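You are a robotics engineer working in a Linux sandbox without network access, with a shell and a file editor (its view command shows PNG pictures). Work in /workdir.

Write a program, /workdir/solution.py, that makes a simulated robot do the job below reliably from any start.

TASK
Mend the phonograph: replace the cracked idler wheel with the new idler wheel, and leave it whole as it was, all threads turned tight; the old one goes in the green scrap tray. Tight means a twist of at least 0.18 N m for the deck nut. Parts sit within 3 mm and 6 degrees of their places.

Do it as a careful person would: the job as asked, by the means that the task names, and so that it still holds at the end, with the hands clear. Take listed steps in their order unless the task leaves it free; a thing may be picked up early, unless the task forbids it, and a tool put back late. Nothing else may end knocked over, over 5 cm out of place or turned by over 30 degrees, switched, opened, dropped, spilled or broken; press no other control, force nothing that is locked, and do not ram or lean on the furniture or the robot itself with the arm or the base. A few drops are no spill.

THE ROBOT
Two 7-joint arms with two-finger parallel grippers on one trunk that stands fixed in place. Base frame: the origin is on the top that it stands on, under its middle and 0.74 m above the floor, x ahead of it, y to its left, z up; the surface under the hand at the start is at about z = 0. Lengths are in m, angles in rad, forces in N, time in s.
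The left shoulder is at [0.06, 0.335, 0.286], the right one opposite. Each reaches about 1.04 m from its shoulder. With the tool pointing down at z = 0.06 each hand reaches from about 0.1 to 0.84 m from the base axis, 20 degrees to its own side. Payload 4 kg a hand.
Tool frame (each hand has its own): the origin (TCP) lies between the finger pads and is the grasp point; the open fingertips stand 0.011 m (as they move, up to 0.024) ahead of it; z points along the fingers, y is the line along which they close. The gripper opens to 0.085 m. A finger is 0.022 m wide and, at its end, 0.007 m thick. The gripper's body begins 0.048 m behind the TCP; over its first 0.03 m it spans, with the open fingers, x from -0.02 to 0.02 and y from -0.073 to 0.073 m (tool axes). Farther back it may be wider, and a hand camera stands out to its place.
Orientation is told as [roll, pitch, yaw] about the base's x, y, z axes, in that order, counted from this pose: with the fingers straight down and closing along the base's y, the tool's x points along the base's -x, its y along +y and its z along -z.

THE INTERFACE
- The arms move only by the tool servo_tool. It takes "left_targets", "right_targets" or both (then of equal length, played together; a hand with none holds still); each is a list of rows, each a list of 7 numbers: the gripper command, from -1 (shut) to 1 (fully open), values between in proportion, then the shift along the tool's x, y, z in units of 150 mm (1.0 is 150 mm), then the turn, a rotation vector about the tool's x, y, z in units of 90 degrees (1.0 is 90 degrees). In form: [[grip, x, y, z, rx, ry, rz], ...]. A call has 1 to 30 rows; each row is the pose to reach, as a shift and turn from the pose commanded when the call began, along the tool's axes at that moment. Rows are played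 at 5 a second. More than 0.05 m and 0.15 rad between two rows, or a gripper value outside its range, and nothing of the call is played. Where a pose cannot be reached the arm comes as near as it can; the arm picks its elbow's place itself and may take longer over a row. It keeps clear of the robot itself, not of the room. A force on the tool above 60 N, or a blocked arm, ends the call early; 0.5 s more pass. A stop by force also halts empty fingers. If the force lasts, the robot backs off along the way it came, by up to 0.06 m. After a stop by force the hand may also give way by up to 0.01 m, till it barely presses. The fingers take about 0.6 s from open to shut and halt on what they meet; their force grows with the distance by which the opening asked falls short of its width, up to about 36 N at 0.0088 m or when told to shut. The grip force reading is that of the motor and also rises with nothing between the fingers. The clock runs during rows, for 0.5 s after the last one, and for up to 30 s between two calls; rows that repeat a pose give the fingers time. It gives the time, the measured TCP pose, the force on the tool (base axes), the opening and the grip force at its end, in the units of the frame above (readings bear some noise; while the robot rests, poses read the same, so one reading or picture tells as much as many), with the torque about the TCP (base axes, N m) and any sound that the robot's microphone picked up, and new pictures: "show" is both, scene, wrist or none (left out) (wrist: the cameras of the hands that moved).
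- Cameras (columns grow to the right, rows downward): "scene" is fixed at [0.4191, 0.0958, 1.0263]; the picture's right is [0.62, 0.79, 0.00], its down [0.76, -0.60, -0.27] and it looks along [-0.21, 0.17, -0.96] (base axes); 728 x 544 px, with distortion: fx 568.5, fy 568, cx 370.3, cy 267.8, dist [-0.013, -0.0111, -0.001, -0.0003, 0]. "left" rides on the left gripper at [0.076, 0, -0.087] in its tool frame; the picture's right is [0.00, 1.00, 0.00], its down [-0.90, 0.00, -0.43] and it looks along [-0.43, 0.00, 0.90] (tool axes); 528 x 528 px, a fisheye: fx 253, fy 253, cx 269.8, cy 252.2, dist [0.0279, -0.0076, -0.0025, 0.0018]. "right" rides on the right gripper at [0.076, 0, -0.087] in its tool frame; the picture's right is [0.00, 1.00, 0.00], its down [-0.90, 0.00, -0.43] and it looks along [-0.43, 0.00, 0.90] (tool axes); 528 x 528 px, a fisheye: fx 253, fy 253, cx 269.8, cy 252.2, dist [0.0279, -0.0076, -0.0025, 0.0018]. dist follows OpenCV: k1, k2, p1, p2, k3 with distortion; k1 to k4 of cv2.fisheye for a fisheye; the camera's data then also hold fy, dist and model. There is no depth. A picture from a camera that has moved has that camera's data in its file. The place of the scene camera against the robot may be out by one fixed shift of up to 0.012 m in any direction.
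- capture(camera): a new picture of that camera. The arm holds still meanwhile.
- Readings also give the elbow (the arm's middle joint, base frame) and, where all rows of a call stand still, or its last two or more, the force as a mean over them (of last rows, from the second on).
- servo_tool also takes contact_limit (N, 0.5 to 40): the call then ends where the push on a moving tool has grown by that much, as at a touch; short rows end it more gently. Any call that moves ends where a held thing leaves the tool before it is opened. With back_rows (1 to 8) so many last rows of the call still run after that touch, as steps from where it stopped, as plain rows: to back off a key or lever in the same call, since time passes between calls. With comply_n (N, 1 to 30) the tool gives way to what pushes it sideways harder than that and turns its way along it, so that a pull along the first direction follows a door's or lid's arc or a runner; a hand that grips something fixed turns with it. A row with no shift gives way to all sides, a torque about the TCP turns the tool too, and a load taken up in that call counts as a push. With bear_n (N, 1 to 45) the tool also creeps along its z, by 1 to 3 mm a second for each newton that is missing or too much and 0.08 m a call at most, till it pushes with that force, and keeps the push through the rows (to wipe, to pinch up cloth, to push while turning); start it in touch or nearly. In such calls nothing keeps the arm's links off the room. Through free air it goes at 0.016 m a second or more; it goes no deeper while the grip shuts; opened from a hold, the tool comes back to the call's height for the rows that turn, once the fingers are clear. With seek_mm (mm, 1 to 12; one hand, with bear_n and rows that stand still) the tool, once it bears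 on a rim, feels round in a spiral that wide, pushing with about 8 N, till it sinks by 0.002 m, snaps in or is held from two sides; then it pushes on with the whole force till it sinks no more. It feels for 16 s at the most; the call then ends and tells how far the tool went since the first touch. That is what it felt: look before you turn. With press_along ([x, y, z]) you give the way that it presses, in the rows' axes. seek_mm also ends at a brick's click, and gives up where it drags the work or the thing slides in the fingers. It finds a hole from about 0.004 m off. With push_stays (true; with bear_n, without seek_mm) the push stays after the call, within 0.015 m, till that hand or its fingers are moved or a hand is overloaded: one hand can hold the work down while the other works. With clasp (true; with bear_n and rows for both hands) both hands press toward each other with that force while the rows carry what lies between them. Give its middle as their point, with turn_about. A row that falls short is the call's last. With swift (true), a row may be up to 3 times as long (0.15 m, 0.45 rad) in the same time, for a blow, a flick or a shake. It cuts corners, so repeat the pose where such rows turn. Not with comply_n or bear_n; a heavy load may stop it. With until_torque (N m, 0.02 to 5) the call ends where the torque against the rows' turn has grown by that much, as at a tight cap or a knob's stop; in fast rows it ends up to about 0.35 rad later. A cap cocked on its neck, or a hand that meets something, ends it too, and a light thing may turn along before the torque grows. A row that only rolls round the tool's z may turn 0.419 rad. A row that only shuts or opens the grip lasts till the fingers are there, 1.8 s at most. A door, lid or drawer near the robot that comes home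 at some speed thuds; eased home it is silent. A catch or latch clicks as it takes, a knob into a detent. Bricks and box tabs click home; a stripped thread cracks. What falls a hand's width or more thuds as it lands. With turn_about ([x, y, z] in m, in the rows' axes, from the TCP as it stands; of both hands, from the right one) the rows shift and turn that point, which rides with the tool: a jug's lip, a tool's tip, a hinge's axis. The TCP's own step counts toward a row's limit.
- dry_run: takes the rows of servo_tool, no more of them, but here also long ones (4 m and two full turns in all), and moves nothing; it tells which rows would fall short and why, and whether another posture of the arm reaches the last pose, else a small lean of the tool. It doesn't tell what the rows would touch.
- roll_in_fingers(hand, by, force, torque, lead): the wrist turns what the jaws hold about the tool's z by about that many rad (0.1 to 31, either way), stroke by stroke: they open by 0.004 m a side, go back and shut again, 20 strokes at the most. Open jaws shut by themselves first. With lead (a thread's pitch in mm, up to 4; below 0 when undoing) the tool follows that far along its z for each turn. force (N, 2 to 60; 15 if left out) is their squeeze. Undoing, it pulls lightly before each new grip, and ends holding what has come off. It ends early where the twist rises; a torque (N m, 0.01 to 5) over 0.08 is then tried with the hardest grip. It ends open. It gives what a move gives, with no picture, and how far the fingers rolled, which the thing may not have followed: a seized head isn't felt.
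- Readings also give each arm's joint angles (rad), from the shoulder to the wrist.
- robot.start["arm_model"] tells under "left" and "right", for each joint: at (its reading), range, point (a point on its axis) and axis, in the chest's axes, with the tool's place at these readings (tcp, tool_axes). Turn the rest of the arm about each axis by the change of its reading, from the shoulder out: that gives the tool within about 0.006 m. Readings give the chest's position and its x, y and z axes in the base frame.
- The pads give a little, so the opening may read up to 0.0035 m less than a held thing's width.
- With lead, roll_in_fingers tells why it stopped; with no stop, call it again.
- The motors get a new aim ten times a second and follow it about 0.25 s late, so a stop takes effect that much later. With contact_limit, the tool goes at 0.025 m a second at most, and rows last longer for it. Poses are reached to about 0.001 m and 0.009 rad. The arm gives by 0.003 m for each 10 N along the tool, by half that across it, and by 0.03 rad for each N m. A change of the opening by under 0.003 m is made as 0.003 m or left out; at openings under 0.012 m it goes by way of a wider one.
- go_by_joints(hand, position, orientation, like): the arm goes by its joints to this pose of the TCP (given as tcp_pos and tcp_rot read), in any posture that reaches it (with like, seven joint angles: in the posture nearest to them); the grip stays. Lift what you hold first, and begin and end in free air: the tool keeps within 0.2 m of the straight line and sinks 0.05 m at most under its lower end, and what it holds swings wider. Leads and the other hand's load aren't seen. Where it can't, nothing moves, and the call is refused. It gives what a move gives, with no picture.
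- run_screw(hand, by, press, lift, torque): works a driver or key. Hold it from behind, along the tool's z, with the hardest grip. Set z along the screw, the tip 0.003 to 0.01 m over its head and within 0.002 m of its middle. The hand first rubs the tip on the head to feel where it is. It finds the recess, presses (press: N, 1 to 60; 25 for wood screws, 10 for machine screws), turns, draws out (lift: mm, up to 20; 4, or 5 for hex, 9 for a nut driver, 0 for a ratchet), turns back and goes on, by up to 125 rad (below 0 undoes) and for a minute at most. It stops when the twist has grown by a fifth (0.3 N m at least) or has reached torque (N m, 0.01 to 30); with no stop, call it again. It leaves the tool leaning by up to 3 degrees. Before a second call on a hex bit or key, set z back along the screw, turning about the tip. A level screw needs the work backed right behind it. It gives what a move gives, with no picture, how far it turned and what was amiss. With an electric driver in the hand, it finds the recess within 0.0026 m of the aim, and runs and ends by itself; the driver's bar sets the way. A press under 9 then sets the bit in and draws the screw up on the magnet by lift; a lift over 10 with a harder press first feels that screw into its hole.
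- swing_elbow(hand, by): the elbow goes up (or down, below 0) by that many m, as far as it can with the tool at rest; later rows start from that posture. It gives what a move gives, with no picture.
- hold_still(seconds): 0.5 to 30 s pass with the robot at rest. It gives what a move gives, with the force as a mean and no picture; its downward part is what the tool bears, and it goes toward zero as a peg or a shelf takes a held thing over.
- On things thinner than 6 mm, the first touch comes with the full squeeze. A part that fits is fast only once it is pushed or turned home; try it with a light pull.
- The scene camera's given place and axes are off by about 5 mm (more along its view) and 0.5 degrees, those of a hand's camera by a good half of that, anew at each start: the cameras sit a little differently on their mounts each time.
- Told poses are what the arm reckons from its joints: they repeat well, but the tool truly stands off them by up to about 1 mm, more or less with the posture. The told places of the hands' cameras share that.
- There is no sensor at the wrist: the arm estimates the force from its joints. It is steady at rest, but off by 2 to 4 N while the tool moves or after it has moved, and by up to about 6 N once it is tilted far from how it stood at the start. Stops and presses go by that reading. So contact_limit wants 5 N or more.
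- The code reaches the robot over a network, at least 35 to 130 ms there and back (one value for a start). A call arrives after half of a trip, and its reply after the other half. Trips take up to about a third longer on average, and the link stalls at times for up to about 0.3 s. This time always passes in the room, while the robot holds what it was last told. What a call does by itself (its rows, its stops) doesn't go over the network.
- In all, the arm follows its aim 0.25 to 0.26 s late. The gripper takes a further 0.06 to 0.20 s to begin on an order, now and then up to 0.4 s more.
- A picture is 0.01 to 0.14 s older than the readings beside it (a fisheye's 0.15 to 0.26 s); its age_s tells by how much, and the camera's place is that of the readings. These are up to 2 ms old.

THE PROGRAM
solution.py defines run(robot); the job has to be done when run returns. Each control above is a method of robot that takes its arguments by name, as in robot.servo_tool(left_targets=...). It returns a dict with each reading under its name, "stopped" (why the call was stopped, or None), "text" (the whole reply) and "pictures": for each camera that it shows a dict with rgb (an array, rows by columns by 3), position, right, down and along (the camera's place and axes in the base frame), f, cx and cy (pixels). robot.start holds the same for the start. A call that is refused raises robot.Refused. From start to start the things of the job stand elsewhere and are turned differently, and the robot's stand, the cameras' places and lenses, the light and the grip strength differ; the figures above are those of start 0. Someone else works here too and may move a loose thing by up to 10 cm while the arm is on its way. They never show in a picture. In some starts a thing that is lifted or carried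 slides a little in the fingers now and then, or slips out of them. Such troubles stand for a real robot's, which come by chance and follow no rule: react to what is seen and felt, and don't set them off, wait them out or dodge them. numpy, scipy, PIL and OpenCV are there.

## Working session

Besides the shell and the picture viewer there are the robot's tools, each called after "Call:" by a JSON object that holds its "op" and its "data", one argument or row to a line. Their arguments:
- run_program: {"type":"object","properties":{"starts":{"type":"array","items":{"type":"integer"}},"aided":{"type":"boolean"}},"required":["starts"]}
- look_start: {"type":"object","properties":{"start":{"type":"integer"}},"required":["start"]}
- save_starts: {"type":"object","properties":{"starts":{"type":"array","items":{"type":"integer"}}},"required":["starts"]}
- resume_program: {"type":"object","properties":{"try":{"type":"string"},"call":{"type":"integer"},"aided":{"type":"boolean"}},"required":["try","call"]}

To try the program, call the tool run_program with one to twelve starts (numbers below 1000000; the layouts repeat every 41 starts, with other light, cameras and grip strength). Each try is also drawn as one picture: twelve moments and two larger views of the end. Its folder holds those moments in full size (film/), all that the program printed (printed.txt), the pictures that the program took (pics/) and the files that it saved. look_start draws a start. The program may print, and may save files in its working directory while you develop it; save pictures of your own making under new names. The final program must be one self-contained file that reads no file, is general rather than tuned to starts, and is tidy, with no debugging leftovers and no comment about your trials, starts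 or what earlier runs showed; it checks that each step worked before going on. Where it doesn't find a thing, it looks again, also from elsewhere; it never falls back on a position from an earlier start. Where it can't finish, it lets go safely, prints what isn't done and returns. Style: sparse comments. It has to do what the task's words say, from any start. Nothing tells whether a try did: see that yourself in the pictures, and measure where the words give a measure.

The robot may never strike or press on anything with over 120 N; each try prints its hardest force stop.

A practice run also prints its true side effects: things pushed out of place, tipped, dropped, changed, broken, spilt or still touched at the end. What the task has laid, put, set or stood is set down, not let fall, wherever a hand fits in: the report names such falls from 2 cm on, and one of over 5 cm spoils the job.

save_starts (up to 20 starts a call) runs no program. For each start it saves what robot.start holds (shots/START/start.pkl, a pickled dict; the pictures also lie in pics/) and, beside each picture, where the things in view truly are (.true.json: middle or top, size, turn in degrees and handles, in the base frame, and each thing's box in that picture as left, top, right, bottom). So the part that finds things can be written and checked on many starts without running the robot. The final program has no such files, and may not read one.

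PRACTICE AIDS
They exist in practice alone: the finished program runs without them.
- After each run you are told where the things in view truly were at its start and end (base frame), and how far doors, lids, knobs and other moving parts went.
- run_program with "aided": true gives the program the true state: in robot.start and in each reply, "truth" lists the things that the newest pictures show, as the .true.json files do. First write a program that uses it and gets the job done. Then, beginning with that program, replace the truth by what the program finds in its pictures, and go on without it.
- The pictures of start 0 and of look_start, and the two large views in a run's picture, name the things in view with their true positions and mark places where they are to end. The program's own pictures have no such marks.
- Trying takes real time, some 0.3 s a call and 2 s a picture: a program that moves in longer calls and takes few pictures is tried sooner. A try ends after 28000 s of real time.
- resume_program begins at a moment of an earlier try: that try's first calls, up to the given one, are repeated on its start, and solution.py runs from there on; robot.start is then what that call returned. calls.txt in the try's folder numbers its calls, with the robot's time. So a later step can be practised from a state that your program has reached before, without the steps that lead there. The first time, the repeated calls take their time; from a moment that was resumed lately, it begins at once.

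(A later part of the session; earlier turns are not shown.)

```bash
cd /workdir && cat src/f_plan.py src/g_motion.py src/h_find.py
```

```text
# ---------------------------------------------------------------- choosing grips, places and ways

LEANS = np.radians([0, -4, 4, -8, 8, -13, 13, -18, 18, -24, 24, -30, 30, -36, 36])
GRIP_TURNS = np.radians(np.arange(0, 360, 15))
STROKE_STEP = np.pi / 16


@dataclass
class Plan:
    hand: str
    lean: float
    turn: float             # the tool's yaw less the part's
    target: np.ndarray      # the part's pose when it has been moved
    goal: str


def grip_cost(hand, part, foot, yaw, lean, solids, opening=None):
    """What it costs to hold the part at this foot and to lift it straight up from there."""
    pos, rot = grasp_pose(part, foot, yaw, lean)
    lift = np.maximum(CARRY_HEIGHT - foot[..., 2], 0.03)
    cost = np.zeros(pos.shape[:-1])
    for share in (0.0, 0.25, 0.55, 1.0):
        posture, pads, body = clearance(hand, pos + np.multiply.outer(share * lift, UP), rot, opening or part.opening, solids)
        cost = np.maximum(cost, np.where((pads > 0) & (body > 0.003), posture + 1.5 * ramp(body, 0.016, 0.003), np.inf))
    for failed_hand, failed_pos, failed_rot in part.failed:
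        alike = (np.linalg.norm(pos - failed_pos, axis=-1) < 0.03) & (np.sum(rot * failed_rot, (-1, -2)) > 2.85)
        cost += 4.0 * alike * (failed_hand == hand)
    return cost


def stroke_range(bench, hand, nut, lean):
    """The yaws between which the hand can turn this nut, and what that costs."""
    seat = bench.seat_of(nut)
    yaws = yaw_for(hand, seat, np.arange(10, -11, -1) * STROKE_STEP)
    costs = grip_cost(hand, nut, seat, yaws, lean + 0 * yaws, bench.solids(hand, [nut]), nut.width + 0.009)
    best = None, None, np.inf
    for steps in (16, 12, 8, 4):
        for first in range(len(yaws) - steps):
            span = costs[first:first + steps + 1]
            cost = (span.max() + span.mean()) / 2 + 16 / steps - 1
            if cost < best[2]:
                best = yaws[first], yaws[first + steps], cost
    return best


def site_costs(bench, hand, part, pose, at_seat, without=()):
    """The cost of each lean and each turn of the grip for the part at this pose."""
    lean, grip_turn = np.meshgrid(LEANS, GRIP_TURNS, indexing="ij")
    leaning = abs(lean) * (14 if at_seat else 7)
    if at_seat and part.fastening == "thread":
        return leaning + [[stroke_range(bench, hand, part, angle)[2]] for angle in LEANS]
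    on_corner = np.cos(12 * grip_turn) > 0
    cost = grip_cost(hand, part, pose, pose[3] + grip_turn, lean, bench.solids(hand, [part, *without]))
    return cost + leaning + on_corner * (6.0 if part.is_plate else 0.7)


def find_berth(bench, part, hand, lean, grip_turn, twist, taker=None, margin=0.025):
    """A free place on the table where this grip can set the part down; taker is a hand and lean that must reach it too."""
    solids = bench.solids(hand, [part])
    taken = solids + [solid for other in bench.parts.values() if other is not part and other.berth is not None
                      for solid in part_solids(other, other.berth)]
    spots = floor_grid(bench.case, 36, 0.015).reshape(-1, 3)
    size = max(part.radius, min(part.half))
    room = bench.look_up(bench.room, spots) - size
    gap = np.minimum(gaps(spots + 0.004 * UP, taken), gaps(spots + 0.07 * UP, taken)) - size
    cost = 3 * np.linalg.norm(spots - bench.case[:3], axis=1) + 1.5 * ramp(room, 0.08, 0.02) + ramp(gap, 0.07, 0.03)
    cost += 5 * bench.look_up(bench.doubt, spots) + 2 * ramp(spots[:, 0], 0.15, 0.0)
    for user in [hand] + ([taker[0]] if taker else []):
        radius = bearing(user, spots)[1]
        cost += np.where(radius < 0.8, 12 * np.maximum(abs(radius - 0.45) - 0.1, 0), np.inf)
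    cost[(room < margin) | (gap < margin)] = np.inf
    order = np.argsort(cost)[:min(np.isfinite(cost).sum(), 240)]
    twists = np.arange(-8, 9) * 0.25
    for first in range(0, len(order), 16):
        chosen = order[first:first + 16]
        feet = np.repeat(spots[chosen, None], len(twists), 1)
        yaws = yaw_for(hand, feet, twists)
        total = cost[chosen, None] + 0.3 * abs(twists - twist) + grip_cost(hand, part, feet, yaws, lean + 0 * yaws, solids)
        outline = feet[..., None, :] + part.outline() @ np.swapaxes(turn(2, yaws - grip_turn), -1, -2)
        spare = np.min([gaps(outline + z * UP, taken).min(-1) for z in (0.004, 0.07, CARRY_HEIGHT)], 0)
        total += ramp(spare, 0.06, 0.025)
        total[np.minimum(spare, bench.look_up(bench.room, outline).min(-1) + 0.005) < margin] = np.inf
        if taker and np.isfinite(total.min()):
            other_yaws = yaw_for(taker[0], feet, twists)
            total += grip_cost(taker[0], part, feet, other_yaws, taker[1] + 0 * yaws, bench.solids(taker[0], [part])).min(1)[:, None]
        i, j = np.unravel_index(np.argmin(total), total.shape)
        if np.isfinite(total[i, j]):
            return np.array([*feet[i, j], yaws[i, j] - grip_turn])
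    return None


def goal_pose(bench, part, goal):
    return bench.seat_of(part) if goal == "seat" else bench.tray + [0, 0, TRAY_FLOOR, 0]


def plan_to_table(bench, part, start, taker=None):
    """The cheapest of these grips for which the table has a place."""
    pose = bench.pose_of(part)
    ways = [(hand, lean, costs) for hand, table in zip(HANDS, start) for lean, costs in zip(LEANS, table) if np.isfinite(costs.min())]
    ways.sort(key=lambda way: way[2].min())
    for margin, (hand, lean, costs) in product((0.025, 0.012), ways[:10]):
        grip_turn = GRIP_TURNS[np.argmin(costs)]
        twist = 0.0 if part.screwed_on else twist_for(hand, pose, pose[3] + grip_turn)
        berth = find_berth(bench, part, hand, lean, grip_turn, twist, taker, margin)
        if berth is not None:
            return Plan(hand, lean, grip_turn, berth, "table")
    return None


def choose(bench, part, goal, active, without=()):
    """Plans a move of the part to its seat, the tray or the table; by way of the table if that is much easier."""
    pose = bench.pose_of(part)
    start = np.array([site_costs(bench, hand, part, pose, part.seated, without) + 1.2 * (hand != active) for hand in HANDS])
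    plan = None
    if goal == "table":
        plan = plan_to_table(bench, part, start)
    else:
        target = goal_pose(bench, part, goal)
        end = np.array([site_costs(bench, hand, part, target, goal == "seat") for hand in HANDS])
        turning = np.full((len(GRIP_TURNS),) * 2, np.inf if part.is_plate else 0.6 * ("wheel" not in part.name))
        np.fill_diagonal(turning, 0)
        direct = start[..., None] + end[..., None, :] + turning
        if np.isfinite(end.min()) and direct.min() > start.min() + end.min() + 3.5:
            h, lean, _ = np.unravel_index(np.argmin(end), end.shape)
            plan = plan_to_table(bench, part, start, (HANDS[h], LEANS[lean]))
        if plan is None and np.isfinite(direct.min()):
            h, lean, i, j = np.unravel_index(np.argmin(direct), direct.shape)
            plan = Plan(HANDS[h], LEANS[lean], GRIP_TURNS[i], target + [0, 0, 0, GRIP_TURNS[j] - GRIP_TURNS[i]], goal)
    if plan is None:
        raise Trouble(f"no hand can bring the {part.name} to the {goal}")
    return plan


def vantage(bench, hand, spot, height, twist, opening=FULL_OPENING):
    """A clear pose near this spot from which the hand's camera looks down on it, if there is one."""
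    pos = floor_grid(spot, 14, 0.02).reshape(-1, 3) + height * UP
    rot = tool_axes(yaw_for(hand, pos, twist), 0.0)
    posture, pads, body = clearance(hand, pos, rot, opening, bench.solids(hand))
    aside = np.linalg.norm((pos + 0.02 * rot[..., 0] - spot[:3])[:, :2], axis=1)
    cost = np.where(np.minimum(pads, body) > 0.03, posture + 12 * aside, np.inf)
    best = np.argmin(cost)
    return (pos[best], rot[best]) if np.isfinite(cost[best]) else None


def stance(rot):
    """The yaw and the lean of a tool whose fingers close along a level line."""
    yaw = np.arctan2(-rot[0, 1], rot[1, 1])
    m = FLIP @ turn(2, -yaw) @ rot
    return yaw, np.arctan2(m[0, 2], m[2, 2])


def route(hand, start, end, opening, solids, load=None):
    """Poses that lead up, across and down from one pose to another, round the arm's own foot and clear of the solids."""
    first, last = (np.array([*bearing(hand, pos), twist_for(hand, pos, stance(rot)[0]), stance(rot)[1]]) for pos, rot in (start, end))
    lowest = CARRY_HEIGHT + max(fingertip(opening), 0 if load is None else -np.min(load @ start[1][2]))
    share = np.linspace(0, 1, 101)
    arch = np.sin(np.pi * share)
    paces = share, ramp(share, 0.5, 1), ramp(share, 0, 0.5)
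    best, best_merit = None, -np.inf
    for extra, pace, bulge, upright in product((0, 0.04, 0.1, 0.17), paces, (0, 0.5, 1), (0, 1) if load is None else (0,)):
        if best_merit > 0.012 - 0.05 * extra:
            break
        azimuth, radius, twist, lean = (first + np.c_[share, share, pace, pace] * (last - first)).T
        radius = radius + bulge * arch**0.6 * (0.42 - radius)
        heights = np.linspace(*(max(pos[2], lowest + extra) for pos, _ in (start, end)), len(share))
        pos = np.c_[SHOULDER[hand][:2] + radius[:, None] * np.c_[np.cos(azimuth), np.sin(azimuth)], heights]
        rot = tool_axes(azimuth - np.pi - twist, lean * (1 - upright * arch))
        posture, pads, body = clearance(hand, pos[::2], rot[::2], opening, solids, load)
        room = np.minimum(pads, body)
        merit = np.min(room + np.maximum(0.016 - room[[0, -1]].min(), 0)) - 0.05 * extra
        if np.isfinite(posture[2:-2]).all() and room.min() > min(0.002, *(room[[0, -1]] - 0.001)) and merit > best_merit:
            best, best_merit = (pos, rot), merit
    if best is None:
        return None
    pos, rot = best
    turns = Rotation.from_matrix(np.swapaxes(rot[:-1], 1, 2) @ rot[1:]).magnitude()
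    effort = np.r_[0, np.cumsum(np.maximum(np.linalg.norm(np.diff(pos, axis=0), axis=1) / 0.035, turns / 0.115))]
    picks = np.searchsorted(effort, np.linspace(0, effort[-1], int(effort[-1]) + 2)[1:] - 1e-9)
    corners = [start, (pos[0], rot[0]), *((pos[i], rot[i]) for i in picks), (pos[-1], rot[-1]), end]
    return [pose for here, there in zip(corners, corners[1:]) for pose in line(here, there)]


def line(start, end, step=0.045, turn_step=0.14):
    spin = Rotation.from_matrix(start[1].T @ end[1]).as_rotvec()
    count = int(np.ceil(max(np.linalg.norm(end[0] - start[0]) / step, np.linalg.norm(spin) / turn_step) - 1e-6))
    return [(start[0] + share * (end[0] - start[0]), start[1] @ Rotation.from_rotvec(share * spin).as_matrix())
            for share in np.arange(1, count + 1) / max(count, 1)]


# ---------------------------------------------------------------- moving an arm


class Arm:
    """One arm: what it last read, and the pose and opening that it was last told."""

    def __init__(self, robot, hand):
        self.robot, self.hand = robot, hand
        self.side = 1 if hand == "left" else -1
        self.ready = np.array([0.36, 0.24 * self.side, 0.47]), tool_axes(-self.side * np.pi / 2, 0.0)
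        self.folded = False
        self.opening = FULL_OPENING
        self.mount = None
        self.sounds = []
        self.note(robot.start)
        self.aim = self.pose

    def note(self, reply):
        pos, angles, self.joints, self.force, self.width = (
            np.asarray(reply[f"{self.hand}_{key}"], float) for key in ("tcp_pos", "tcp_rot", "joint angles", "ft_force", "grip_width"))
        self.pose = pos, Rotation.from_euler("xyz", angles).as_matrix() @ FLIP
        self.stopped = reply.get("stopped") or ""
        self.sounds += [row for row in reply.get("text", "").splitlines() if row.startswith("heard")]

    def heard(self, sound):
        return any(sound in row for row in self.sounds)

    def play(self, poses, **options):
        """Runs through the poses and tells whether it got to their end."""
        for first in range(0, len(poses), 30):
            (pos, rot), rows, spin = self.aim, [], np.zeros(3)
            for self.aim in poses[first:first + 30]:
                short = Rotation.from_matrix(rot.T @ self.aim[1]).as_rotvec()
                spin = short * (1 - 2 * np.pi / np.linalg.norm(short)) if short @ spin < -4 else short
                rows.append([2 * self.opening / FULL_OPENING - 1, *(self.aim[0] - pos) @ rot / 0.15, *spin / (np.pi / 2)])
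            reply = self.robot.servo_tool(**{f"{self.hand}_targets": np.array(rows).tolist()}, **options)
            self.note(reply)
            if self.stopped or "out of reach" in reply["text"]:
                self.aim = self.pose
                return False
        return True

    def shift(self, by, step=0.045, rest=0, **options):
        end = self.aim[0] + by, self.aim[1]
        return self.play(line(self.aim, end, step) + [end] * rest, **options)

    def grip(self, opening):
        self.opening = opening
        self.play([self.aim])

    def settle(self, pos, rot):
        """Comes to the pose and works off what the readings show to be missing."""
        self.play(line(self.aim, (pos, rot), 0.012, 0.05) + [(pos, rot)])
        for _ in range(3):
            miss, spin = pos - self.pose[0], rot @ self.pose[1].T
            if np.linalg.norm(miss * [1, 1, 0.5]) < 0.00035 and Rotation.from_matrix(spin).magnitude() < 0.007:
                return
            end = self.aim[0] + miss, spin @ self.aim[1]
            self.play(line(self.aim, end, 0.012, 0.05) + [end])
        if np.linalg.norm(pos - self.pose[0]) > 0.002:
            raise Mishap(f"the {self.hand} hand does not reach its place")

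    def twirl(self, pivot, lean, angle, sink=0.0, step=0.4, **options):
        """Lets the fingers come to their opening, then turns clockwise about the upright through the pivot (tool's frame)."""
        pos, rot = self.aim
        down = turn(1, lean)[2]
        pivot = pivot if lean else np.zeros(3)
        count = int(abs(angle) / (min(step, 0.135) if lean else step)) + 1
        poses = []
        for share in np.linspace(0, 1, count + 1):
            turned = rot @ Rotation.from_rotvec(share * angle * down).as_matrix()
            poses.append((pos + (rot - turned) @ pivot + share * sink * rot @ down, turned))
        return self.play(poses, **options)

    def jump(self, joints):
        pos, rot, _, _ = forward(self.hand, joints)
        angles = Rotation.from_matrix(rot @ FLIP).as_euler("xyz")
        self.note(self.robot.go_by_joints(hand=self.hand, position=pos.tolist(), orientation=angles.tolist(), like=joints.tolist()))
        self.aim = self.pose
        if np.linalg.norm(self.pose[0] - pos) > 0.03:
            raise Trouble(f"the {self.hand} arm is held up")

    def unfold(self):
        self.jump(inverse(self.hand, *self.ready))
        self.folded = False

    def fold(self):
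        """From the ready pose to one high above the table, out of the other arm's way."""
        self.jump(np.array([0, -0.1, 0, 0.75, 0, 1.6, np.copysign(1.2, self.joints[6])]))
        self.folded = True

    def raise_elbow(self):
        highest = forward(self.hand, inverse(self.hand, *self.pose))[2]
        elbow = forward(self.hand, self.joints)[2]
        if np.linalg.norm(highest - elbow) > 0.1:
            self.note(self.robot.swing_elbow(hand=self.hand, by=float(highest[2] - elbow[2] + 0.01)))

    def look(self):
        view = View(self.robot.capture(camera=self.hand)["pictures"][self.hand], self.mount)
        view.hide_hand(*self.pose, self.width)
        return view


# ---------------------------------------------------------------- finding the things

LEVELS = (0.0, 0.004, 0.016, 0.021, 0.055, 0.059, 0.078)


def best_sweep(views, pattern, centre, reach, step, yaws, least, allowed=None):
    pose, score = max((sweep([view], pattern, centre, reach, step, yaws, allowed) for view in views), key=lambda hit: hit[1])
    return pose if score >= least else None


def find_leaflet(bench, views):
    def faces_case(places, yaw):
        return (bench.case[:2] - places[..., :2]) @ [np.sin(yaw), -np.cos(yaw)] > 0.15

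    pose, score = sweep(views, LEAFLET_PATTERN, bench.case, 0.65, 0.008, ALL_YAWS, faces_case)
    return pose if score > 0.64 else None


def find_tray(views, centre, reach):
    return best_sweep(views, TRAY_PATTERN, centre, reach, 0.004, ALL_YAWS[:23], 0.72)


def fit_case(bench, view, pose):
    """The case's pose near this one, or None if the picture does not bear it out."""
    edges = bench.case_edges()
    for start in (pose, None):
        if start is None:
            start = snap(view, edges, pose, 0.018, 0.0015, np.radians(np.arange(-5, 6)))
        fitted, _, support = refine([view], edges, start, [0.003, 0.003, 0, 0.015], spans=(4, 2.5, 1.5))
        if support > 0.5:
            return fitted
    return None


def fit_part(part, view, pose, reach=0.004):
    """The part's pose near this one, and how well the picture bears it out."""
    turns = np.radians(np.arange(-4, 5)) if part.is_plate else (0.0,)
    pose = snap(view, part.edges, pose, reach, 0.0007, turns)
    pose, _, support = refine([view], part.edges, pose, [0.002, 0.002, 0, 0.02 * part.is_plate])
    shown = len(facing(view, part.edges, pose)[0]) / len(part.edges)
    return pose, support * ramp(shown, 0.2, 0.45)


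def free_places(bench, part, level):
    """A test for sweep: whether the part could lie there at this height, apart from the other parts."""
    solids = bench.solids(without=[part])

    def allowed(places, _):
        lies = gaps(places + (level + 0.002) * UP, solids) > -0.001
        if level > 0:
            lies &= gaps(places + (level - 0.002) * UP, solids) < 0.001
        return lies

    return allowed


def seek_part(bench, part, view, around, reach, levels=(0.0,)):
    """Where the picture shows the part lying within reach of a place, or None."""
    step = 0.005 if part.radius > 0.05 or part.is_plate else 0.002
    yaws = around[3] + ALL_YAWS[23:68] if part.is_plate else (around[3],)
    fits = []
    for level in levels:
        pattern = [(tone, points + level * UP) for tone, points in (part.pattern[:-1] if level else part.pattern)]
        guess = best_sweep([view], pattern, around, reach, step, yaws, 0.4, free_places(bench, part, level))
        if guess is not None:
            fits.append(fit_part(part, view, guess + [0, 0, level, 0], 3 * step))
    pose, support = max(fits, key=lambda fit: fit[1], default=(None, 0))
    return pose if support > 0.5 else None
```

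```bash
cd /workdir && cat src/i_job.py; cat dev/wrap.py; cat dev/lib.py; cat dev/mk.sh
```

```text
# ---------------------------------------------------------------- the job

STRIP_ORDER = ("spindle cap", "adaptor ring", "platter", "rear nut", "front nut", "deck plate", "keeper cap")
LOOK_HEIGHT = 0.05
TOUCH = 8.0
PROBES = np.vstack([np.zeros((1, 3)), hoop(0.0014, 0.0, 6), hoop(0.0028, 0.0, 10)])
DECK_TURNS = np.radians([0.8, -0.8, 1.6, -1.6, 2.4, -2.4])
TIGHT = 0.26


class Job:
    def __init__(self, robot):
        self.robot = robot
        self.bench = Bench()
        self.arms = {hand: Arm(robot, hand) for hand in HANDS}
        self.arm = None
        self.held = self.foot = self.load = None

    # -- getting about

    def use(self, hand):
        if self.arm is self.arms[hand]:
            return
        if self.arm is not None:
            self.go(self.arm.ready, FULL_OPENING)
        self.arm = self.arms[hand]
        for other in self.arms.values():
            if other is not self.arm and not other.folded:
                other.fold()
        if self.arm.folded:
            self.arm.unfold()

    def go(self, pose, opening=None):
        """Travels clear of everything, with what the hand holds."""
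        arm, part, load = self.arm, self.held, self.load
        if part is None:
            arm.raise_elbow()
            arm.opening, load = opening, None
        for _ in range(2):
            path = route(arm.hand, arm.aim, pose, part.width if part else opening, self.bench.solids(arm.hand, [part]), load)
            if path is None:
                break
            arm.play(path + [pose] * 2)
            self.check_grip()
            if np.linalg.norm(arm.pose[0] - pose[0]) < 0.006:
                return
        raise Mishap(f"the {arm.hand} hand finds no way")

    def foot_now(self):
        return self.arm.pose[0] + self.arm.pose[1] @ self.foot

    def check_grip(self):
        if self.held is not None and abs(self.arm.width - self.held.width) > 0.004:
            raise Mishap(f"the {self.held.name} is no longer in the hand")

    # -- looking

    def survey(self):
        """Raises both hands and finds the case, the tray and the new wheel from above."""
        bench, wheel = self.bench, self.bench.parts["new wheel"]
        for arm in self.arms.values():
            azimuth, radius = bearing(arm.hand, arm.aim[0])
            inward = max(radius - 0.5, 0) * np.array([np.cos(azimuth), np.sin(azimuth), 0])
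            arm.shift((0.42 - arm.aim[0][2]) * UP - inward)
        self.unfold_both()
        views = [arm.look() for arm in self.arms.values()]
        lookouts = product((0.38, 0.26), ([0.45, 0.0, 0], [0.25, 0.0, 0], [0.45, 0.45, 0], [0.15, 0.6, 0]), HANDS)
        while True:
            if bench.case is None:
                bench.case = best_sweep(views, CASE_PATTERN, (0.35, 0), 0.6, 0.006, ALL_YAWS, 0.75)
            if bench.tray is None:
                bench.tray = find_tray(views, (0.3, 0), 0.7)
            if bench.case is not None:
                bench.leaflet = find_leaflet(bench, views)
                wheel.pose = best_sweep(views, wheel.pattern, bench.case, 0.55, 0.002, (0.0,), 0.55, free_places(bench, wheel, 0.0))
            if all(pose is not None for pose in (bench.case, bench.tray, wheel.pose)):
                return views
            height, spot, hand = next(lookouts, (None, None, None))
            if hand is None:
                raise Trouble("the phonograph, the tray or the new wheel is not to be seen")
            self.use(hand)
            views += self.views_of(np.multiply(spot, [1, self.arm.side, 1]), [(height, 0.0)])

    def unfold_both(self):
        waiting = sorted(self.arms.values(), key=lambda arm: arm.side * arm.pose[0][1])
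        for _ in range(5):
            arm = waiting.pop(0)
            try:
                arm.unfold()
            except self.robot.Refused:
                waiting.append(arm)
            if not waiting:
                return
        raise Trouble("the arms cannot be raised")

    def views_of(self, spot, stands):
        """Yields a picture of the spot for each height and twist of the hand that can be reached."""
        for height, twist in stands:
            pose = vantage(self.bench, self.arm.hand, spot, height, twist)
            if pose is not None:
                self.go(pose, FULL_OPENING)
                yield self.arm.look()

    def calibrate(self, hand):
        """Finds how the hand's camera sits on its mount from pictures of the case taken all round."""
        bench = self.bench
        self.use(hand)
        way = np.sign(twist_for(hand, self.arm.aim[0], stance(self.arm.aim[1])[0]))
        views = []
        for aside, height, twist in ((0.07, 0.28, 1.7), (0, 0.16, 1.7), (-0.07, 0.2, 0.0), (0, 0.15, 0.0), (0, 0.16, -1.7)):
            views += self.views_of(carry(bench.case, [0.01 + aside, 0, 0]), [(height, way * twist)])
        edges = bench.case_edges()
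        for view in views:
            start = snap(view, edges, bench.case, 0.021, 0.0015, np.radians(np.arange(-4, 5)))
            pose, mount, support = refine(views, edges, start, [0.01, 0.01, 0, 0.05], [0.003] * 3 + [0.006] * 3, (10, 7, 4, 2, 1.5))
            if support > 0.6:
                bench.case, self.arm.mount = pose, mount
                for fitted in views:
                    fitted.mount = mount
                return views
        raise Trouble(f"the {hand} camera does not show the phonograph clearly")

    def prepare(self):
        bench = self.bench
        views = self.survey()
        for hand in sorted(HANDS, key=lambda hand: -abs(bearing(hand, bench.case)[1] - 0.45)):
            views += self.calibrate(hand)
        bench.leaflet = find_leaflet(bench, views)
        bench.chart(views)
        for name in ("deck plate", "platter"):
            part = bench.parts[name]
            above = [other for other in bench.parts.values() if other.seat[2] > part.seat[2]]
            part.berth = choose(bench, part, "table", self.arm.hand, above).target

    def sight_case(self, view):
        """Updates the case's pose from this picture, or from others if it is not where it was."""
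        bench = self.bench
        pose = fit_case(bench, view, bench.case)
        if pose is not None:
            bench.case = pose
            return
        for view in self.views_of(bench.case, [(0.3, 0.0), (0.3, 1.5), (0.3, -1.5)]):
            for guess in (bench.case, best_sweep([view], CASE_PATTERN, bench.case, 0.2, 0.004, ALL_YAWS, 0.6)):
                pose = None if guess is None else fit_case(bench, view, guess)
                if pose is not None:
                    bench.case = pose
                    raise Mishap("the phonograph had to be sought")
        raise Trouble("the phonograph is not to be seen")

    def sight_tray(self, view):
        bench = self.bench
        pose = find_tray([view], bench.tray, 0.13)
        if pose is not None:
            bench.tray = pose
            return
        for view in self.views_of(bench.tray, [(0.3, 0.0), (0.3, 1.5), (0.3, -1.5)]):
            pose = find_tray([view], bench.tray, 0.3)
            if pose is not None:
                bench.tray = pose
                raise Mishap("the tray had to be sought")
        raise Trouble("the tray is not to be seen")

    def sight_part(self, part):
        """Updates the part's pose from a picture; it must still be near enough for the plan."""
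        bench, view = self.bench, self.arm.look()
        expected = bench.pose_of(part)
        if part.seated:
            self.sight_case(view)
            if part.screwed_on:
                pose, support = fit_part(part, view, bench.pose_of(part), 0.002)
                if support > 0.5:
                    bench.case[:2] += (pose - bench.pose_of(part))[:2]
        else:
            pose, support = fit_part(part, view, expected)
            part.pose = pose if support > 0.6 else seek_part(bench, part, view, expected, 0.15, [expected[2]])
            if part.pose is None:
                self.search(part, expected)
                raise Mishap(f"the {part.name} had to be sought")
        change = bench.pose_of(part) - expected
        if np.linalg.norm(change[:3]) > 0.012 or abs(wrap(change[3])) > 0.15:
            raise Mishap(f"the {part.name} is not where it was")

    def search(self, part, around):
        """Looks for a lost part on its pin, and then ever wider round a place."""
        bench = self.bench
        part.seated, part.pose = False, None
        stands = [(0.18, 0.0), (0.18, 1.6), (0.18, -1.6)]
        for spot, reach in [(around, 0.16), *((carry(around, point), 0.2) for point in hoop(0.2, 0.0, 6))]:
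            for view in self.views_of(spot, stands if spot is around else stands[:1]):
                if self.seen_on_pin(part, view):
                    return
                part.pose = seek_part(bench, part, view, np.r_[spot[:3], around[3]], reach, LEVELS)
                if part.pose is not None:
                    return
        raise Trouble(f"the {part.name} is not to be seen")

    def seen_on_pin(self, part, view):
        seat = self.bench.seat_of(part)
        raised = THREAD if part.fastening == "thread" else 0.0
        pose, support = fit_part(part, view, seat + [0, 0, raised, 0], 0.003)
        if support > 0.6 and np.linalg.norm((pose - seat)[:2]) < 0.003:
            part.seated, part.undone = True, raised
        return part.seated

    # -- handling

    def seize(self, part, yaw, lean):
        """Sinks the open fingers round the part."""
        arm, pose = self.arm, self.bench.pose_of(part)
        pos, rot = grasp_pose(part, pose, yaw, lean)
        above = part.height - part.hold + 0.004
        arm.settle(pos + above * UP, rot)
        arm.shift(-above * UP, 0.004, contact_limit=TOUCH)
        if arm.pose[0][2] > pos[2] + 0.002:
            part.failed.append((arm.hand, pos, rot))
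            raise Mishap(f"the fingers meet something at the {part.name}")
        self.foot = (pose[:3] - pos) @ rot

    def take(self, part, plan):
        arm, bench = self.arm, self.bench
        strokes = stroke_range(bench, arm.hand, part, plan.lean)[:2] if part.screwed_on else None

        def yaw():
            return strokes[0] if strokes else bench.pose_of(part)[3] + plan.turn

        pos, rot = grasp_pose(part, bench.pose_of(part), yaw(), plan.lean)
        self.go((pos + LOOK_HEIGHT * UP, rot), part.opening)
        self.sight_part(part)
        self.seize(part, yaw(), plan.lean)
        if strokes:
            self.unscrew(part, plan.lean, strokes[1] - strokes[0])
        else:
            arm.grip(0.0)
            self.lift(part)
        part.pose = np.array([*self.foot_now(), stance(arm.pose[1])[0] - plan.turn])
        part.seated, part.berth, self.held = False, None, part
        self.load = (carry(part.pose, part.outline()) - arm.pose[0]) @ arm.pose[1]
        self.check_grip()

    def lift(self, part):
        arm = self.arm
        if abs(arm.width - part.width) > 0.004:
            raise Mishap(f"the fingers missed the {part.name}")
        start, weight = arm.aim, arm.force[2]
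        if part.seated and part.fastening == "snap":
            free = arm.shift(0.012 * UP, 0.001, rest=2) and arm.force[2] > weight - 8
        else:
            free = arm.shift((part.entry * part.seated + 0.006) * UP, 0.005, contact_limit=14)
        if not free and abs(arm.width - part.width) < 0.004:
            arm.play(line(arm.aim, start, 0.003), contact_limit=20)
            raise Mishap(f"the {part.name} does not come off")

    def unscrew(self, nut, lean, stroke):
        arm = self.arm
        lead = PITCH * stroke / (2 * np.pi)
        for _ in range(int((THREAD + 3 * PITCH) / lead)):
            arm.opening = 0.0
            turned = arm.twirl(self.foot, lean, -stroke, -lead)
            if not turned or abs(arm.width - nut.width) > 0.003:
                raise Mishap(f"the {nut.name} does not turn")
            nut.undone += lead
            if nut.undone > THREAD + 0.4 * PITCH:
                start = arm.aim
                if arm.shift(0.004 * UP, 0.001, contact_limit=7) and arm.shift(0.008 * UP, 0.003, contact_limit=TOUCH):
                    nut.undone = 0.0
                    return
                if abs(arm.width - nut.width) > 0.004:
                    return
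                arm.settle(*start)
                nut.undone -= PITCH
            arm.opening = nut.width + 0.009
            arm.twirl(self.foot, lean, stroke)
        raise Mishap(f"the {nut.name} does not come off")

    def over(self, pose, height, plan):
        """The tool's pose at which the held part stands this high above that pose."""
        rot = tool_axes(pose[3] + plan.turn, plan.lean)
        return pose[:3] + height * UP - rot @ self.foot, rot

    def let_go(self):
        arm, part = self.arm, self.held
        self.held = None
        arm.grip(part.opening)
        arm.shift((part.height + 0.008) * UP, 0.012)

    def set_down(self, part, plan):
        arm = self.arm
        if plan.goal == "tray":
            self.go(self.over(plan.target, 0.09, plan))
            view = arm.look()
            view.hide(arm.pose[0] + self.load @ arm.pose[1].T)
            self.sight_tray(view)
            plan.target[:2] = self.bench.tray[:2]
        self.go(self.over(plan.target, 0.014, plan))
        touched = not arm.shift(-0.022 * UP, 0.0022, contact_limit=6)
        self.check_grip()
        foot = self.foot_now()
        if not touched or foot[2] > plan.target[2] + 0.007:
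            self.bench.bins.append(post(ORIGIN, foot[:2], 0.02, 0.003))
            raise Mishap(f"the {part.name} does not stand on the {plan.goal}")
        part.pose = np.array([*foot[:2], *plan.target[2:]])
        self.let_go()

    def sight_grip(self, part, view, plan):
        """Checks how the part sits in the fingers, and blanks it out of the picture."""
        arm = self.arm
        expected = np.array([*self.foot_now(), stance(arm.pose[1])[0] - plan.turn])
        pose, support = fit_part(part, view, expected, 0.003)
        view.hide(carry(pose, np.vstack([part.outline(), part.outline() + part.height * UP])))
        if support < 0.4 or np.linalg.norm((pose - expected)[:3]) > 0.002:
            raise Mishap(f"the {part.name} has shifted in the fingers")
        if part.is_plate:
            plan.turn -= pose[3] - expected[3]

    def fit(self, part, plan):
        arm, bench = self.arm, self.bench
        strokes = stroke_range(bench, arm.hand, part, plan.lean)[:2] if part.fastening == "thread" else None
        spin = strokes[1] - plan.turn - bench.case[3] if strokes else plan.target[3] - bench.case[3]
        self.go(self.over(bench.seat_of(part) + [0, 0, 0, spin], max(LOOK_HEIGHT, part.entry + 0.016), plan))
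        view = arm.look()
        self.sight_grip(part, view, plan)
        if part.radius < 0.05 and not part.is_plate:
            self.sight_case(view)
        arm.sounds.clear()
        self.thread_on(part, bench.seat_of(part) + [0, 0, 0, 0 if part.is_plate else spin], plan)
        if part.fastening == "snap":
            self.press_home(part)
        part.seated = True
        if strokes:
            part.undone, self.held = THREAD, None
            self.screw_down(part, plan.lean, *strokes)
            self.held = part
        self.let_go()

    def thread_on(self, part, seat, plan):
        """Lowers the part over its pin, trying round about where it lands on top."""
        arm = self.arm
        rest = {"none": 0.0, "snap": 0.001, "thread": THREAD}[part.fastening]
        probes, turns = iter(PROBES), iter(DECK_TURNS)
        offset, height = np.r_[next(probes), 0], part.entry + 0.004
        while True:
            arm.settle(*self.over(seat + offset, height, plan))
            arm.shift((rest - 0.004 - height) * UP, 0.002, contact_limit=TOUCH)
            self.check_grip()
            reached = self.foot_now()[2] - seat[2]
            if reached < rest + 0.0022:
                return
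            if part.is_plate and reached < STUD_HEIGHT + 0.005:
                height, change = STUD_HEIGHT + 0.003, next(turns, None)
                offset = None if change is None else np.r_[offset[:3], change]
            else:
                height, change = part.entry + 0.003, next(probes, None)
                offset = None if change is None else np.r_[change, 0]
            arm.shift((max(height - reached, 0.003) if offset is not None else part.entry + 0.006 - reached) * UP, 0.004)
            if offset is None:
                raise Mishap(f"the {part.name} does not go onto its pin")

    def press_home(self, part):
        arm = self.arm
        pressed = 0.0
        while not arm.heard("snap") and pressed < 0.015:
            arm.shift(-0.003 * UP, 0.001, rest=1)
            pressed += 0.003
        arm.shift(np.clip(arm.force[2] * 0.0003, 0.0005, 0.012) * UP, 0.003)
        if not arm.heard("snap"):
            raise Mishap(f"the {part.name} does not snap home")

    def screw_down(self, nut, lean, low, high):
        """Quick strokes till the twist rises, then slow ones till it has twice more risen to the full torque."""
        arm = self.arm
        turns, stops = 0.0, 0
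        while turns < THREAD / PITCH + 2.5:
            angle, step, torque = (min(high - low, 1.0), 0.06, TIGHT) if stops else (high - low, 0.4, 0.2)
            push = 0.0008 * (turns < 1.4)
            arm.opening = 0.0
            free = arm.twirl(self.foot, lean, angle, min(PITCH * angle / (2 * np.pi), nut.undone) + push, step, until_torque=torque)
            if abs(arm.width - nut.width) > 0.003 or not (free or "torque" in arm.stopped):
                raise Mishap(f"the {nut.name} does not turn")
            if not free:
                angle = angle / 2 + wrap(high - stance(arm.pose[1])[0] - angle / 2)
            turns, stops = turns + angle / (2 * np.pi), 0 if free else stops + 1
            nut.undone = max(THREAD - PITCH * turns, 0.0)
            if stops == 3:
                if nut.undone > PITCH:
                    raise Mishap(f"the {nut.name} jams on its thread")
                nut.undone = 0.0
                return
            arm.opening = nut.width + 0.009
            arm.twirl(self.foot, lean, -angle, -push)
            if not free:
                arm.settle(*grasp_pose(nut, self.bench.pose_of(nut), high, lean))
        nut.undone = THREAD
        raise Mishap(f"the {nut.name} does not take its thread")

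    def bring(self, name, goal):
        """Brings a part to its seat, the tray or the table, trying anew after a mishap."""
        bench, part = self.bench, self.bench.parts[name]
        for _ in range(10):
            plan = choose(bench, part, goal, self.arm.hand)
            try:
                self.use(plan.hand)
                self.preview(part, plan)
                self.take(part, plan)
                if plan.goal == "seat":
                    self.fit(part, plan)
                else:
                    self.set_down(part, plan)
                if plan.goal == goal:
                    return
            except Mishap as mishap:
                print(f"Trying again: {mishap}.")
                self.recover(plan)
        raise Trouble(f"the {name} could not be brought to the {goal}")

    def preview(self, part, plan):
        """Looks at the goal beforehand where the part would hide it, or where it may have been moved."""
        bench = self.bench
        if plan.goal == "seat" and (part.is_plate or part.radius > 0.05):
            pos, rot = grasp_pose(part, plan.target, plan.target[3] + plan.turn, plan.lean)
            self.go((pos + 0.07 * UP, rot), FULL_OPENING)
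            before = bench.case[3]
            self.sight_case(self.arm.look())
            plan.target[3] += bench.case[3] - before

    def recover(self, plan):
        """Ends with the hand empty and raised, and with each part's place known."""
        arm, bench, part = self.arm, self.bench, self.held
        for _ in range(3):
            if part is None or abs(arm.width - part.width) > 0.004:
                break
            part.pose = np.array([*self.foot_now(), stance(arm.pose[1])[0] - plan.turn])
            twist = twist_for(arm.hand, arm.pose[0], stance(arm.pose[1])[0])
            berth = find_berth(bench, part, arm.hand, plan.lean, plan.turn, twist, margin=0.015)
            if berth is None:
                raise Trouble(f"there is no place for the {part.name}")
            try:
                self.set_down(part, Plan(arm.hand, plan.lean, plan.turn, berth, "table"))
                return
            except Mishap:
                continue
        lost = None if part is None else np.array([*self.foot_now()[:2], 0, stance(arm.pose[1])[0] - plan.turn])
        self.held = None
        arm.grip(min(arm.width + 0.012, FULL_OPENING))
        arm.shift(0.025 * UP, 0.012)
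        if lost is not None:
            self.search(part, lost)

    def withdraw(self):
        if self.arm is not None:
            self.go(self.arm.ready, FULL_OPENING)


def run(robot):
    job = Job(robot)
    steps = [(name, "table") for name in STRIP_ORDER] + [("old wheel", "tray"), ("new wheel", "seat")]
    steps += [(name, "seat") for name in reversed(STRIP_ORDER)]
    try:
        job.prepare()
        while steps:
            job.bring(*steps[0])
            steps.pop(0)
    except (Trouble, robot.Refused) as trouble:
        print(f"Stopped: {trouble}. Not done:", ", ".join(f"{name} to the {goal}" for name, goal in steps))
    job.withdraw()


# ================= DEV ONLY =================
import pickle as _pk, sys as _sys, traceback as _tb, time as _tm
np.set_printoptions(precision=2, suppress=True, linewidth=200)
_LOG = open('log.txt', 'w'); _S = dict(t=0, n=0, truth=[], job=None, ev=[])
def _log(*a): _LOG.write(' '.join(str(x) for x in a) + '\n'); _LOG.flush()
def _ctx():
    f, names = _sys._getframe(2), []
    while f:
        if isinstance(f.f_locals.get('self'), (Job, Arm)) and f.f_code.co_name not in ('play', 'bring', 'inner'): names.append(f.f_code.co_name)
        f = f.f_back
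    return '/'.join(names[::-1])
_NAMES = {'spindle cap': 'spindle cap', 'adaptor ring': 'singles adaptor ring', 'platter': 'turntable platter', 'rear nut': 'deck nut', 'front nut': 'deck nut', 'deck plate': 'deck plate', 'keeper cap': 'keeper', 'old wheel': 'cracked idler', 'new wheel': 'new idler'}
def _true(part, near):
    c = [t for t in _S['truth'] or [] if _NAMES[part.name] in t['name'] and 'centre' in t and 'goal' not in t['name']]
    if not c: return None
    t = min(c, key=lambda t: np.linalg.norm(np.array(t['centre'][:2]) - near[:2]))
    return np.array([*t['centre'][:2], t['foot_top_z'][0], np.radians(t['yaw'])]), t['tilt']
def _cmp(part, pose):
    t = None if pose is None else _true(part, pose)
    return '' if t is None else f"est-true {((pose - t[0])[:3] * 1e3).round(1)} yaw {np.degrees(wrap(pose[3] - t[0][3])):.1f} tilt {t[1]}"
class _Proxy:
    def __init__(s, r): s._r = r; s.start = r.start; s.Refused = r.Refused
    def __getattr__(s, name):
        def inner(**kw):
            ctx = _ctx()
            try: r = getattr(s._r, name)(**kw)
            except s.Refused as e:
                _log('REFUSED', name, ctx, e); raise
            _S['n'] += 1; _S['t'] = r.get('time_s', _S['t'])
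            if name == 'capture':
                _S['truth'] = r.get('truth'); job = _S['job']; arm = job.arms.get(kw['camera']); pic = r['pictures'][kw['camera']]
                st = dict(case=job.bench.case, tray=job.bench.tray, leaflet=job.bench.leaflet, parts={n: (p.seated, p.pose, p.undone) for n, p in job.bench.parts.items()}, held=job.held and job.held.name, foot=job.foot)
                _pk.dump({**pic, 'rgb': None, 'truth': r.get('truth'), 'pose': arm.pose, 'width': arm.width, 'mount': arm.mount, 'state': st, 'ctx': ctx, 'hand': arm.hand, 'n': _S['n']}, open(f"v{_S['n']:03d}.pkl", 'wb'))
                _log(_S['n'], _S['t'], ctx); return r
            h = kw.get('hand') or ('left' if 'left_targets' in kw else 'right')
            ex = [l for l in r['text'].split('\n') if not l.startswith(('time_s', 'left', 'right', 'chest', 'stops so far', 'truth'))]
            _log(_S['n'], _S['t'], ctx, h[0], len(kw.get(h + '_targets', [])), r[h + '_tcp_pos'], r[h + '_tcp_rot'], 'F', r[h + '_ft_force'], 'Tz', r[h + '_wrist_torque'][2], 'w', r[h + '_grip_width'], 'gf', r[h + '_grasp_force'], 'q3,7', r[h + '_joint angles'][2], r[h + '_joint angles'][6], ' | '.join(ex)[:230])
            return r
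        return inner
def _hook(owner, name, after):
    old = getattr(owner, name) if isinstance(owner, type) else owner[name]
    def inner(*a, **k):
        r = old(*a, **k); after(r, *a, **k); return r
    if isinstance(owner, type): setattr(owner, name, inner)
    else: owner[name] = inner
_G = globals()
_hook(Job, '__init__', lambda r, job, robot: _S.update(job=job))
_hook(_G, 'choose', lambda r, b, p, g, *a: _log('## PLAN', p.name, g, '->', r.goal, r.hand, 'lean', round(np.degrees(r.lean)), 'turn', round(np.degrees(r.turn)), r.target))
_hook(_G, 'fit_part', lambda r, p, v, pose, *a: _log('   fit', p.name, 'moved', ((r[0] - pose)[:3] * 1e3).round(1), round(np.degrees((r[0] - pose)[3]), 2), 'sup', round(float(r[1]), 2), _cmp(p, r[0])))
_hook(_G, 'refine', lambda r, v, e, pose, *a, **k: len(e) > 200 and _log('   refine', len(v), 'moved', ((r[0] - pose)[:3] * 1e3).round(1), round(np.degrees((r[0] - pose)[3]), 2), 'sup', round(r[2], 2), ('mount', (r[1] * 1e3).round(1)) if len(v) > 1 else ''))
_hook(_G, 'sweep', lambda r, v, p, c, reach, step, *a: _log('   sweep', p[0][0], len(v), reach, step, r[0], round(float(r[1]), 2)))
_hook(Bench, 'chart', lambda r, b, v: _pk.dump((b.map_centre, b.room, b.doubt, b.bins, b.leaflet), open('map.pkl', 'wb')))
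_hook(Job, 'bring', lambda r, job, n, g: _log('## DONE', n, g, _S['t']))
_print = print
def print(*a): _log('!!', *a); _print(f"[{_S['n']}]", *a)
_run = run
def run(robot):
    try: _run(_Proxy(robot))
    except Exception: _log(_tb.format_exc()); _print(_tb.format_exc()[-900:])
    _print('end', _S['t'], 's', _S['n'], 'calls, cpu', round(_tm.process_time()))
import sys,glob,pickle,time
sys.path.insert(0,'/workdir/dev')
exec(''.join(open(f).read() for f in sorted(glob.glob('/workdir/src/[a-z]_*.py'))))
from vis import load,save
from world import world
np.set_printoptions(precision=2,suppress=True,linewidth=170)
def mkview(pic,read=None,mount=None):
    read=read or pic['read']; v=View(pic,mount)
    if v.fisheye:
        h=min(HANDS,key=lambda h:np.linalg.norm(np.array(read[h+'_tcp_pos'])-pic['position']))
        v.hand=h; v.pos=np.array(read[h+'_tcp_pos']); v.rot=Rotation.from_euler('xyz',read[h+'_tcp_rot']).as_matrix()@FLIP
        v.hide_hand(v.pos,v.rot,read[h+'_grip_width'])
    return v
def lv(p,mount=None): return mkview(load(p),mount=mount)
def startviews(s):
    st=load(f'/workdir/shots/{s}/start.pkl'); return [mkview(st['pictures'][c],st) for c in('left','right','scene')]
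S12=[0,1,4,6,9,10,16,21,26,29,34,38]
#!/bin/bash
# mk.sh dev|final [extra]
cd /workdir; cat src/[a-z]_*.py > /tmp/sol.py
if [ "$1" = dev ]; then cat dev/wrap.py >> /tmp/sol.py; fi
if [ -n "$2" ]; then cat $2 >> /tmp/sol.py; fi
python -m py_compile /tmp/sol.py && cp /tmp/sol.py solution.py && wc -l solution.py
```

```bash
cd /workdir/runs && for s in 3 17 23 6 26; do echo "=== $s"; grep -n "!!\|## DONE" 016_start$s/log.txt | cut -c1-150 | tail -32; done; ls 016_start3 | head -20
```

```text
=== 3
61:## DONE spindle cap table 110.5
77:## DONE adaptor ring table 130.3
94:## DONE platter table 165.3
137:## DONE rear nut table 278.7
180:## DONE front nut table 389.3
199:## DONE deck plate table 425.9
215:## DONE keeper cap table 448.4
234:## DONE old wheel tray 471.0
244:!! Trying again: the fingers missed the new wheel.
253:!! Trying again: the new wheel is not where it was.
278:## DONE new wheel seat 515.0
293:!! Trying again: the keeper cap has shifted in the fingers.
312:!! Trying again: the keeper cap has shifted in the fingers.
329:!! Trying again: the keeper cap has shifted in the fingers.
345:!! Trying again: the keeper cap has shifted in the fingers.
364:!! Trying again: the keeper cap has shifted in the fingers.
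380:!! Trying again: the keeper cap has shifted in the fingers.
396:!! Trying again: the keeper cap has shifted in the fingers.
415:!! Trying again: the keeper cap has shifted in the fingers.
434:!! Trying again: the keeper cap has shifted in the fingers.
453:!! Trying again: the keeper cap has shifted in the fingers.
458:!! Stopped: the keeper cap could not be brought to the seat. Not done: keeper cap to the seat, deck plate to the seat, front nut to the seat, rear
=== 17
62:## DONE spindle cap table 112.5
75:## DONE adaptor ring table 129.7
91:## DONE platter table 151.5
130:## DONE rear nut table 261.4
174:## DONE front nut table 376.0
188:## DONE deck plate table 397.0
203:## DONE keeper cap table 418.6
222:## DONE old wheel tray 442.0
243:## DONE new wheel seat 466.8
256:!! Trying again: the keeper cap has shifted in the fingers.
272:!! Trying again: the keeper cap has shifted in the fingers.
291:!! Trying again: the keeper cap has shifted in the fingers.
308:!! Trying again: the keeper cap has shifted in the fingers.
327:!! Trying again: the keeper cap has shifted in the fingers.
346:!! Trying again: the keeper cap has shifted in the fingers.
362:!! Trying again: the keeper cap has shifted in the fingers.
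381:!! Trying again: the keeper cap has shifted in the fingers.
400:!! Trying again: the keeper cap has shifted in the fingers.
419:!! Trying again: the keeper cap has shifted in the fingers.
424:!! Stopped: the keeper cap could not be brought to the seat. Not done: keeper cap to the seat, deck plate to the seat, front nut to the seat, rear
=== 23
59:## DONE spindle cap table 111.0
75:## DONE adaptor ring table 132.0
91:## DONE platter table 153.9
133:## DONE rear nut table 260.0
176:## DONE front nut table 369.2
193:## DONE deck plate table 395.5
209:## DONE keeper cap table 418.7
227:## DONE old wheel tray 441.6
253:## DONE new wheel seat 482.1
268:!! Trying again: the keeper cap has shifted in the fingers.
286:!! Trying again: the keeper cap has shifted in the fingers.
305:!! Trying again: the keeper cap has shifted in the fingers.
321:!! Trying again: the keeper cap has shifted in the fingers.
349:!! Trying again: the keeper cap had to be sought.
366:!! Trying again: the keeper cap has shifted in the fingers.
385:!! Trying again: the keeper cap has shifted in the fingers.
401:!! Trying again: the keeper cap has shifted in the fingers.
420:!! Trying again: the keeper cap has shifted in the fingers.
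441:!! Stopped: no hand can bring the keeper cap to the seat. Not done: keeper cap to the seat, deck plate to the seat, front nut to the seat, rear nu
=== 6
59:## DONE spindle cap table 96.5
75:## DONE adaptor ring table 116.0
95:## DONE platter table 155.5
137:## DONE rear nut table 259.0
184:## DONE front nut table 389.6
198:## DONE deck plate table 410.4
215:## DONE keeper cap table 435.6
237:## DONE old wheel tray 473.9
274:## DONE new wheel seat 517.9
292:!! Trying again: the keeper cap has shifted in the fingers.
321:!! Trying again: the keeper cap had to be sought.
347:!! Trying again: the keeper cap had to be sought.
373:!! Trying again: the keeper cap had to be sought.
399:!! Trying again: the keeper cap had to be sought.
425:!! Trying again: the keeper cap had to be sought.
451:!! Trying again: the keeper cap had to be sought.
477:!! Trying again: the keeper cap had to be sought.
494:!! Trying again: the keeper cap has shifted in the fingers.
515:!! Trying again: the keeper cap has shifted in the fingers.
520:!! Stopped: the keeper cap could not be brought to the seat. Not done: keeper cap to the seat, deck plate to the seat, front nut to the seat, rear
=== 26
63:## DONE spindle cap table 114.1
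79:## DONE adaptor ring table 135.8
93:## DONE platter table 157.1
160:## DONE rear nut table 292.8
202:## DONE front nut table 406.1
218:## DONE deck plate table 428.7
234:## DONE keeper cap table 450.5
250:!! Trying again: the old wheel does not stand on the tray.
268:!! Trying again: the old wheel does not stand on the tray.
286:!! Trying again: the old wheel does not stand on the tray.
307:!! Trying again: the old wheel does not stand on the tray.
328:!! Trying again: the old wheel does not stand on the tray.
349:!! Trying again: the old wheel does not stand on the tray.
370:!! Trying again: the old wheel does not stand on the tray.
391:!! Trying again: the old wheel does not stand on the tray.
412:!! Trying again: the old wheel does not stand on the tray.
430:!! Trying again: the old wheel does not stand on the tray.
435:!! Stopped: the old wheel could not be brought to the tray. Not done: old wheel to the tray, new wheel to the seat, keeper cap to the seat, deck p
calls.txt
film
film.png
log.txt
map.pkl
pics
printed.txt
solution.py
v005.pkl
v006.pkl
v009.pkl
v011.pkl
v013.pkl
v015.pkl
v017.pkl
v024.pkl
v026.pkl
v028.pkl
v030.pkl
v032.pkl
```

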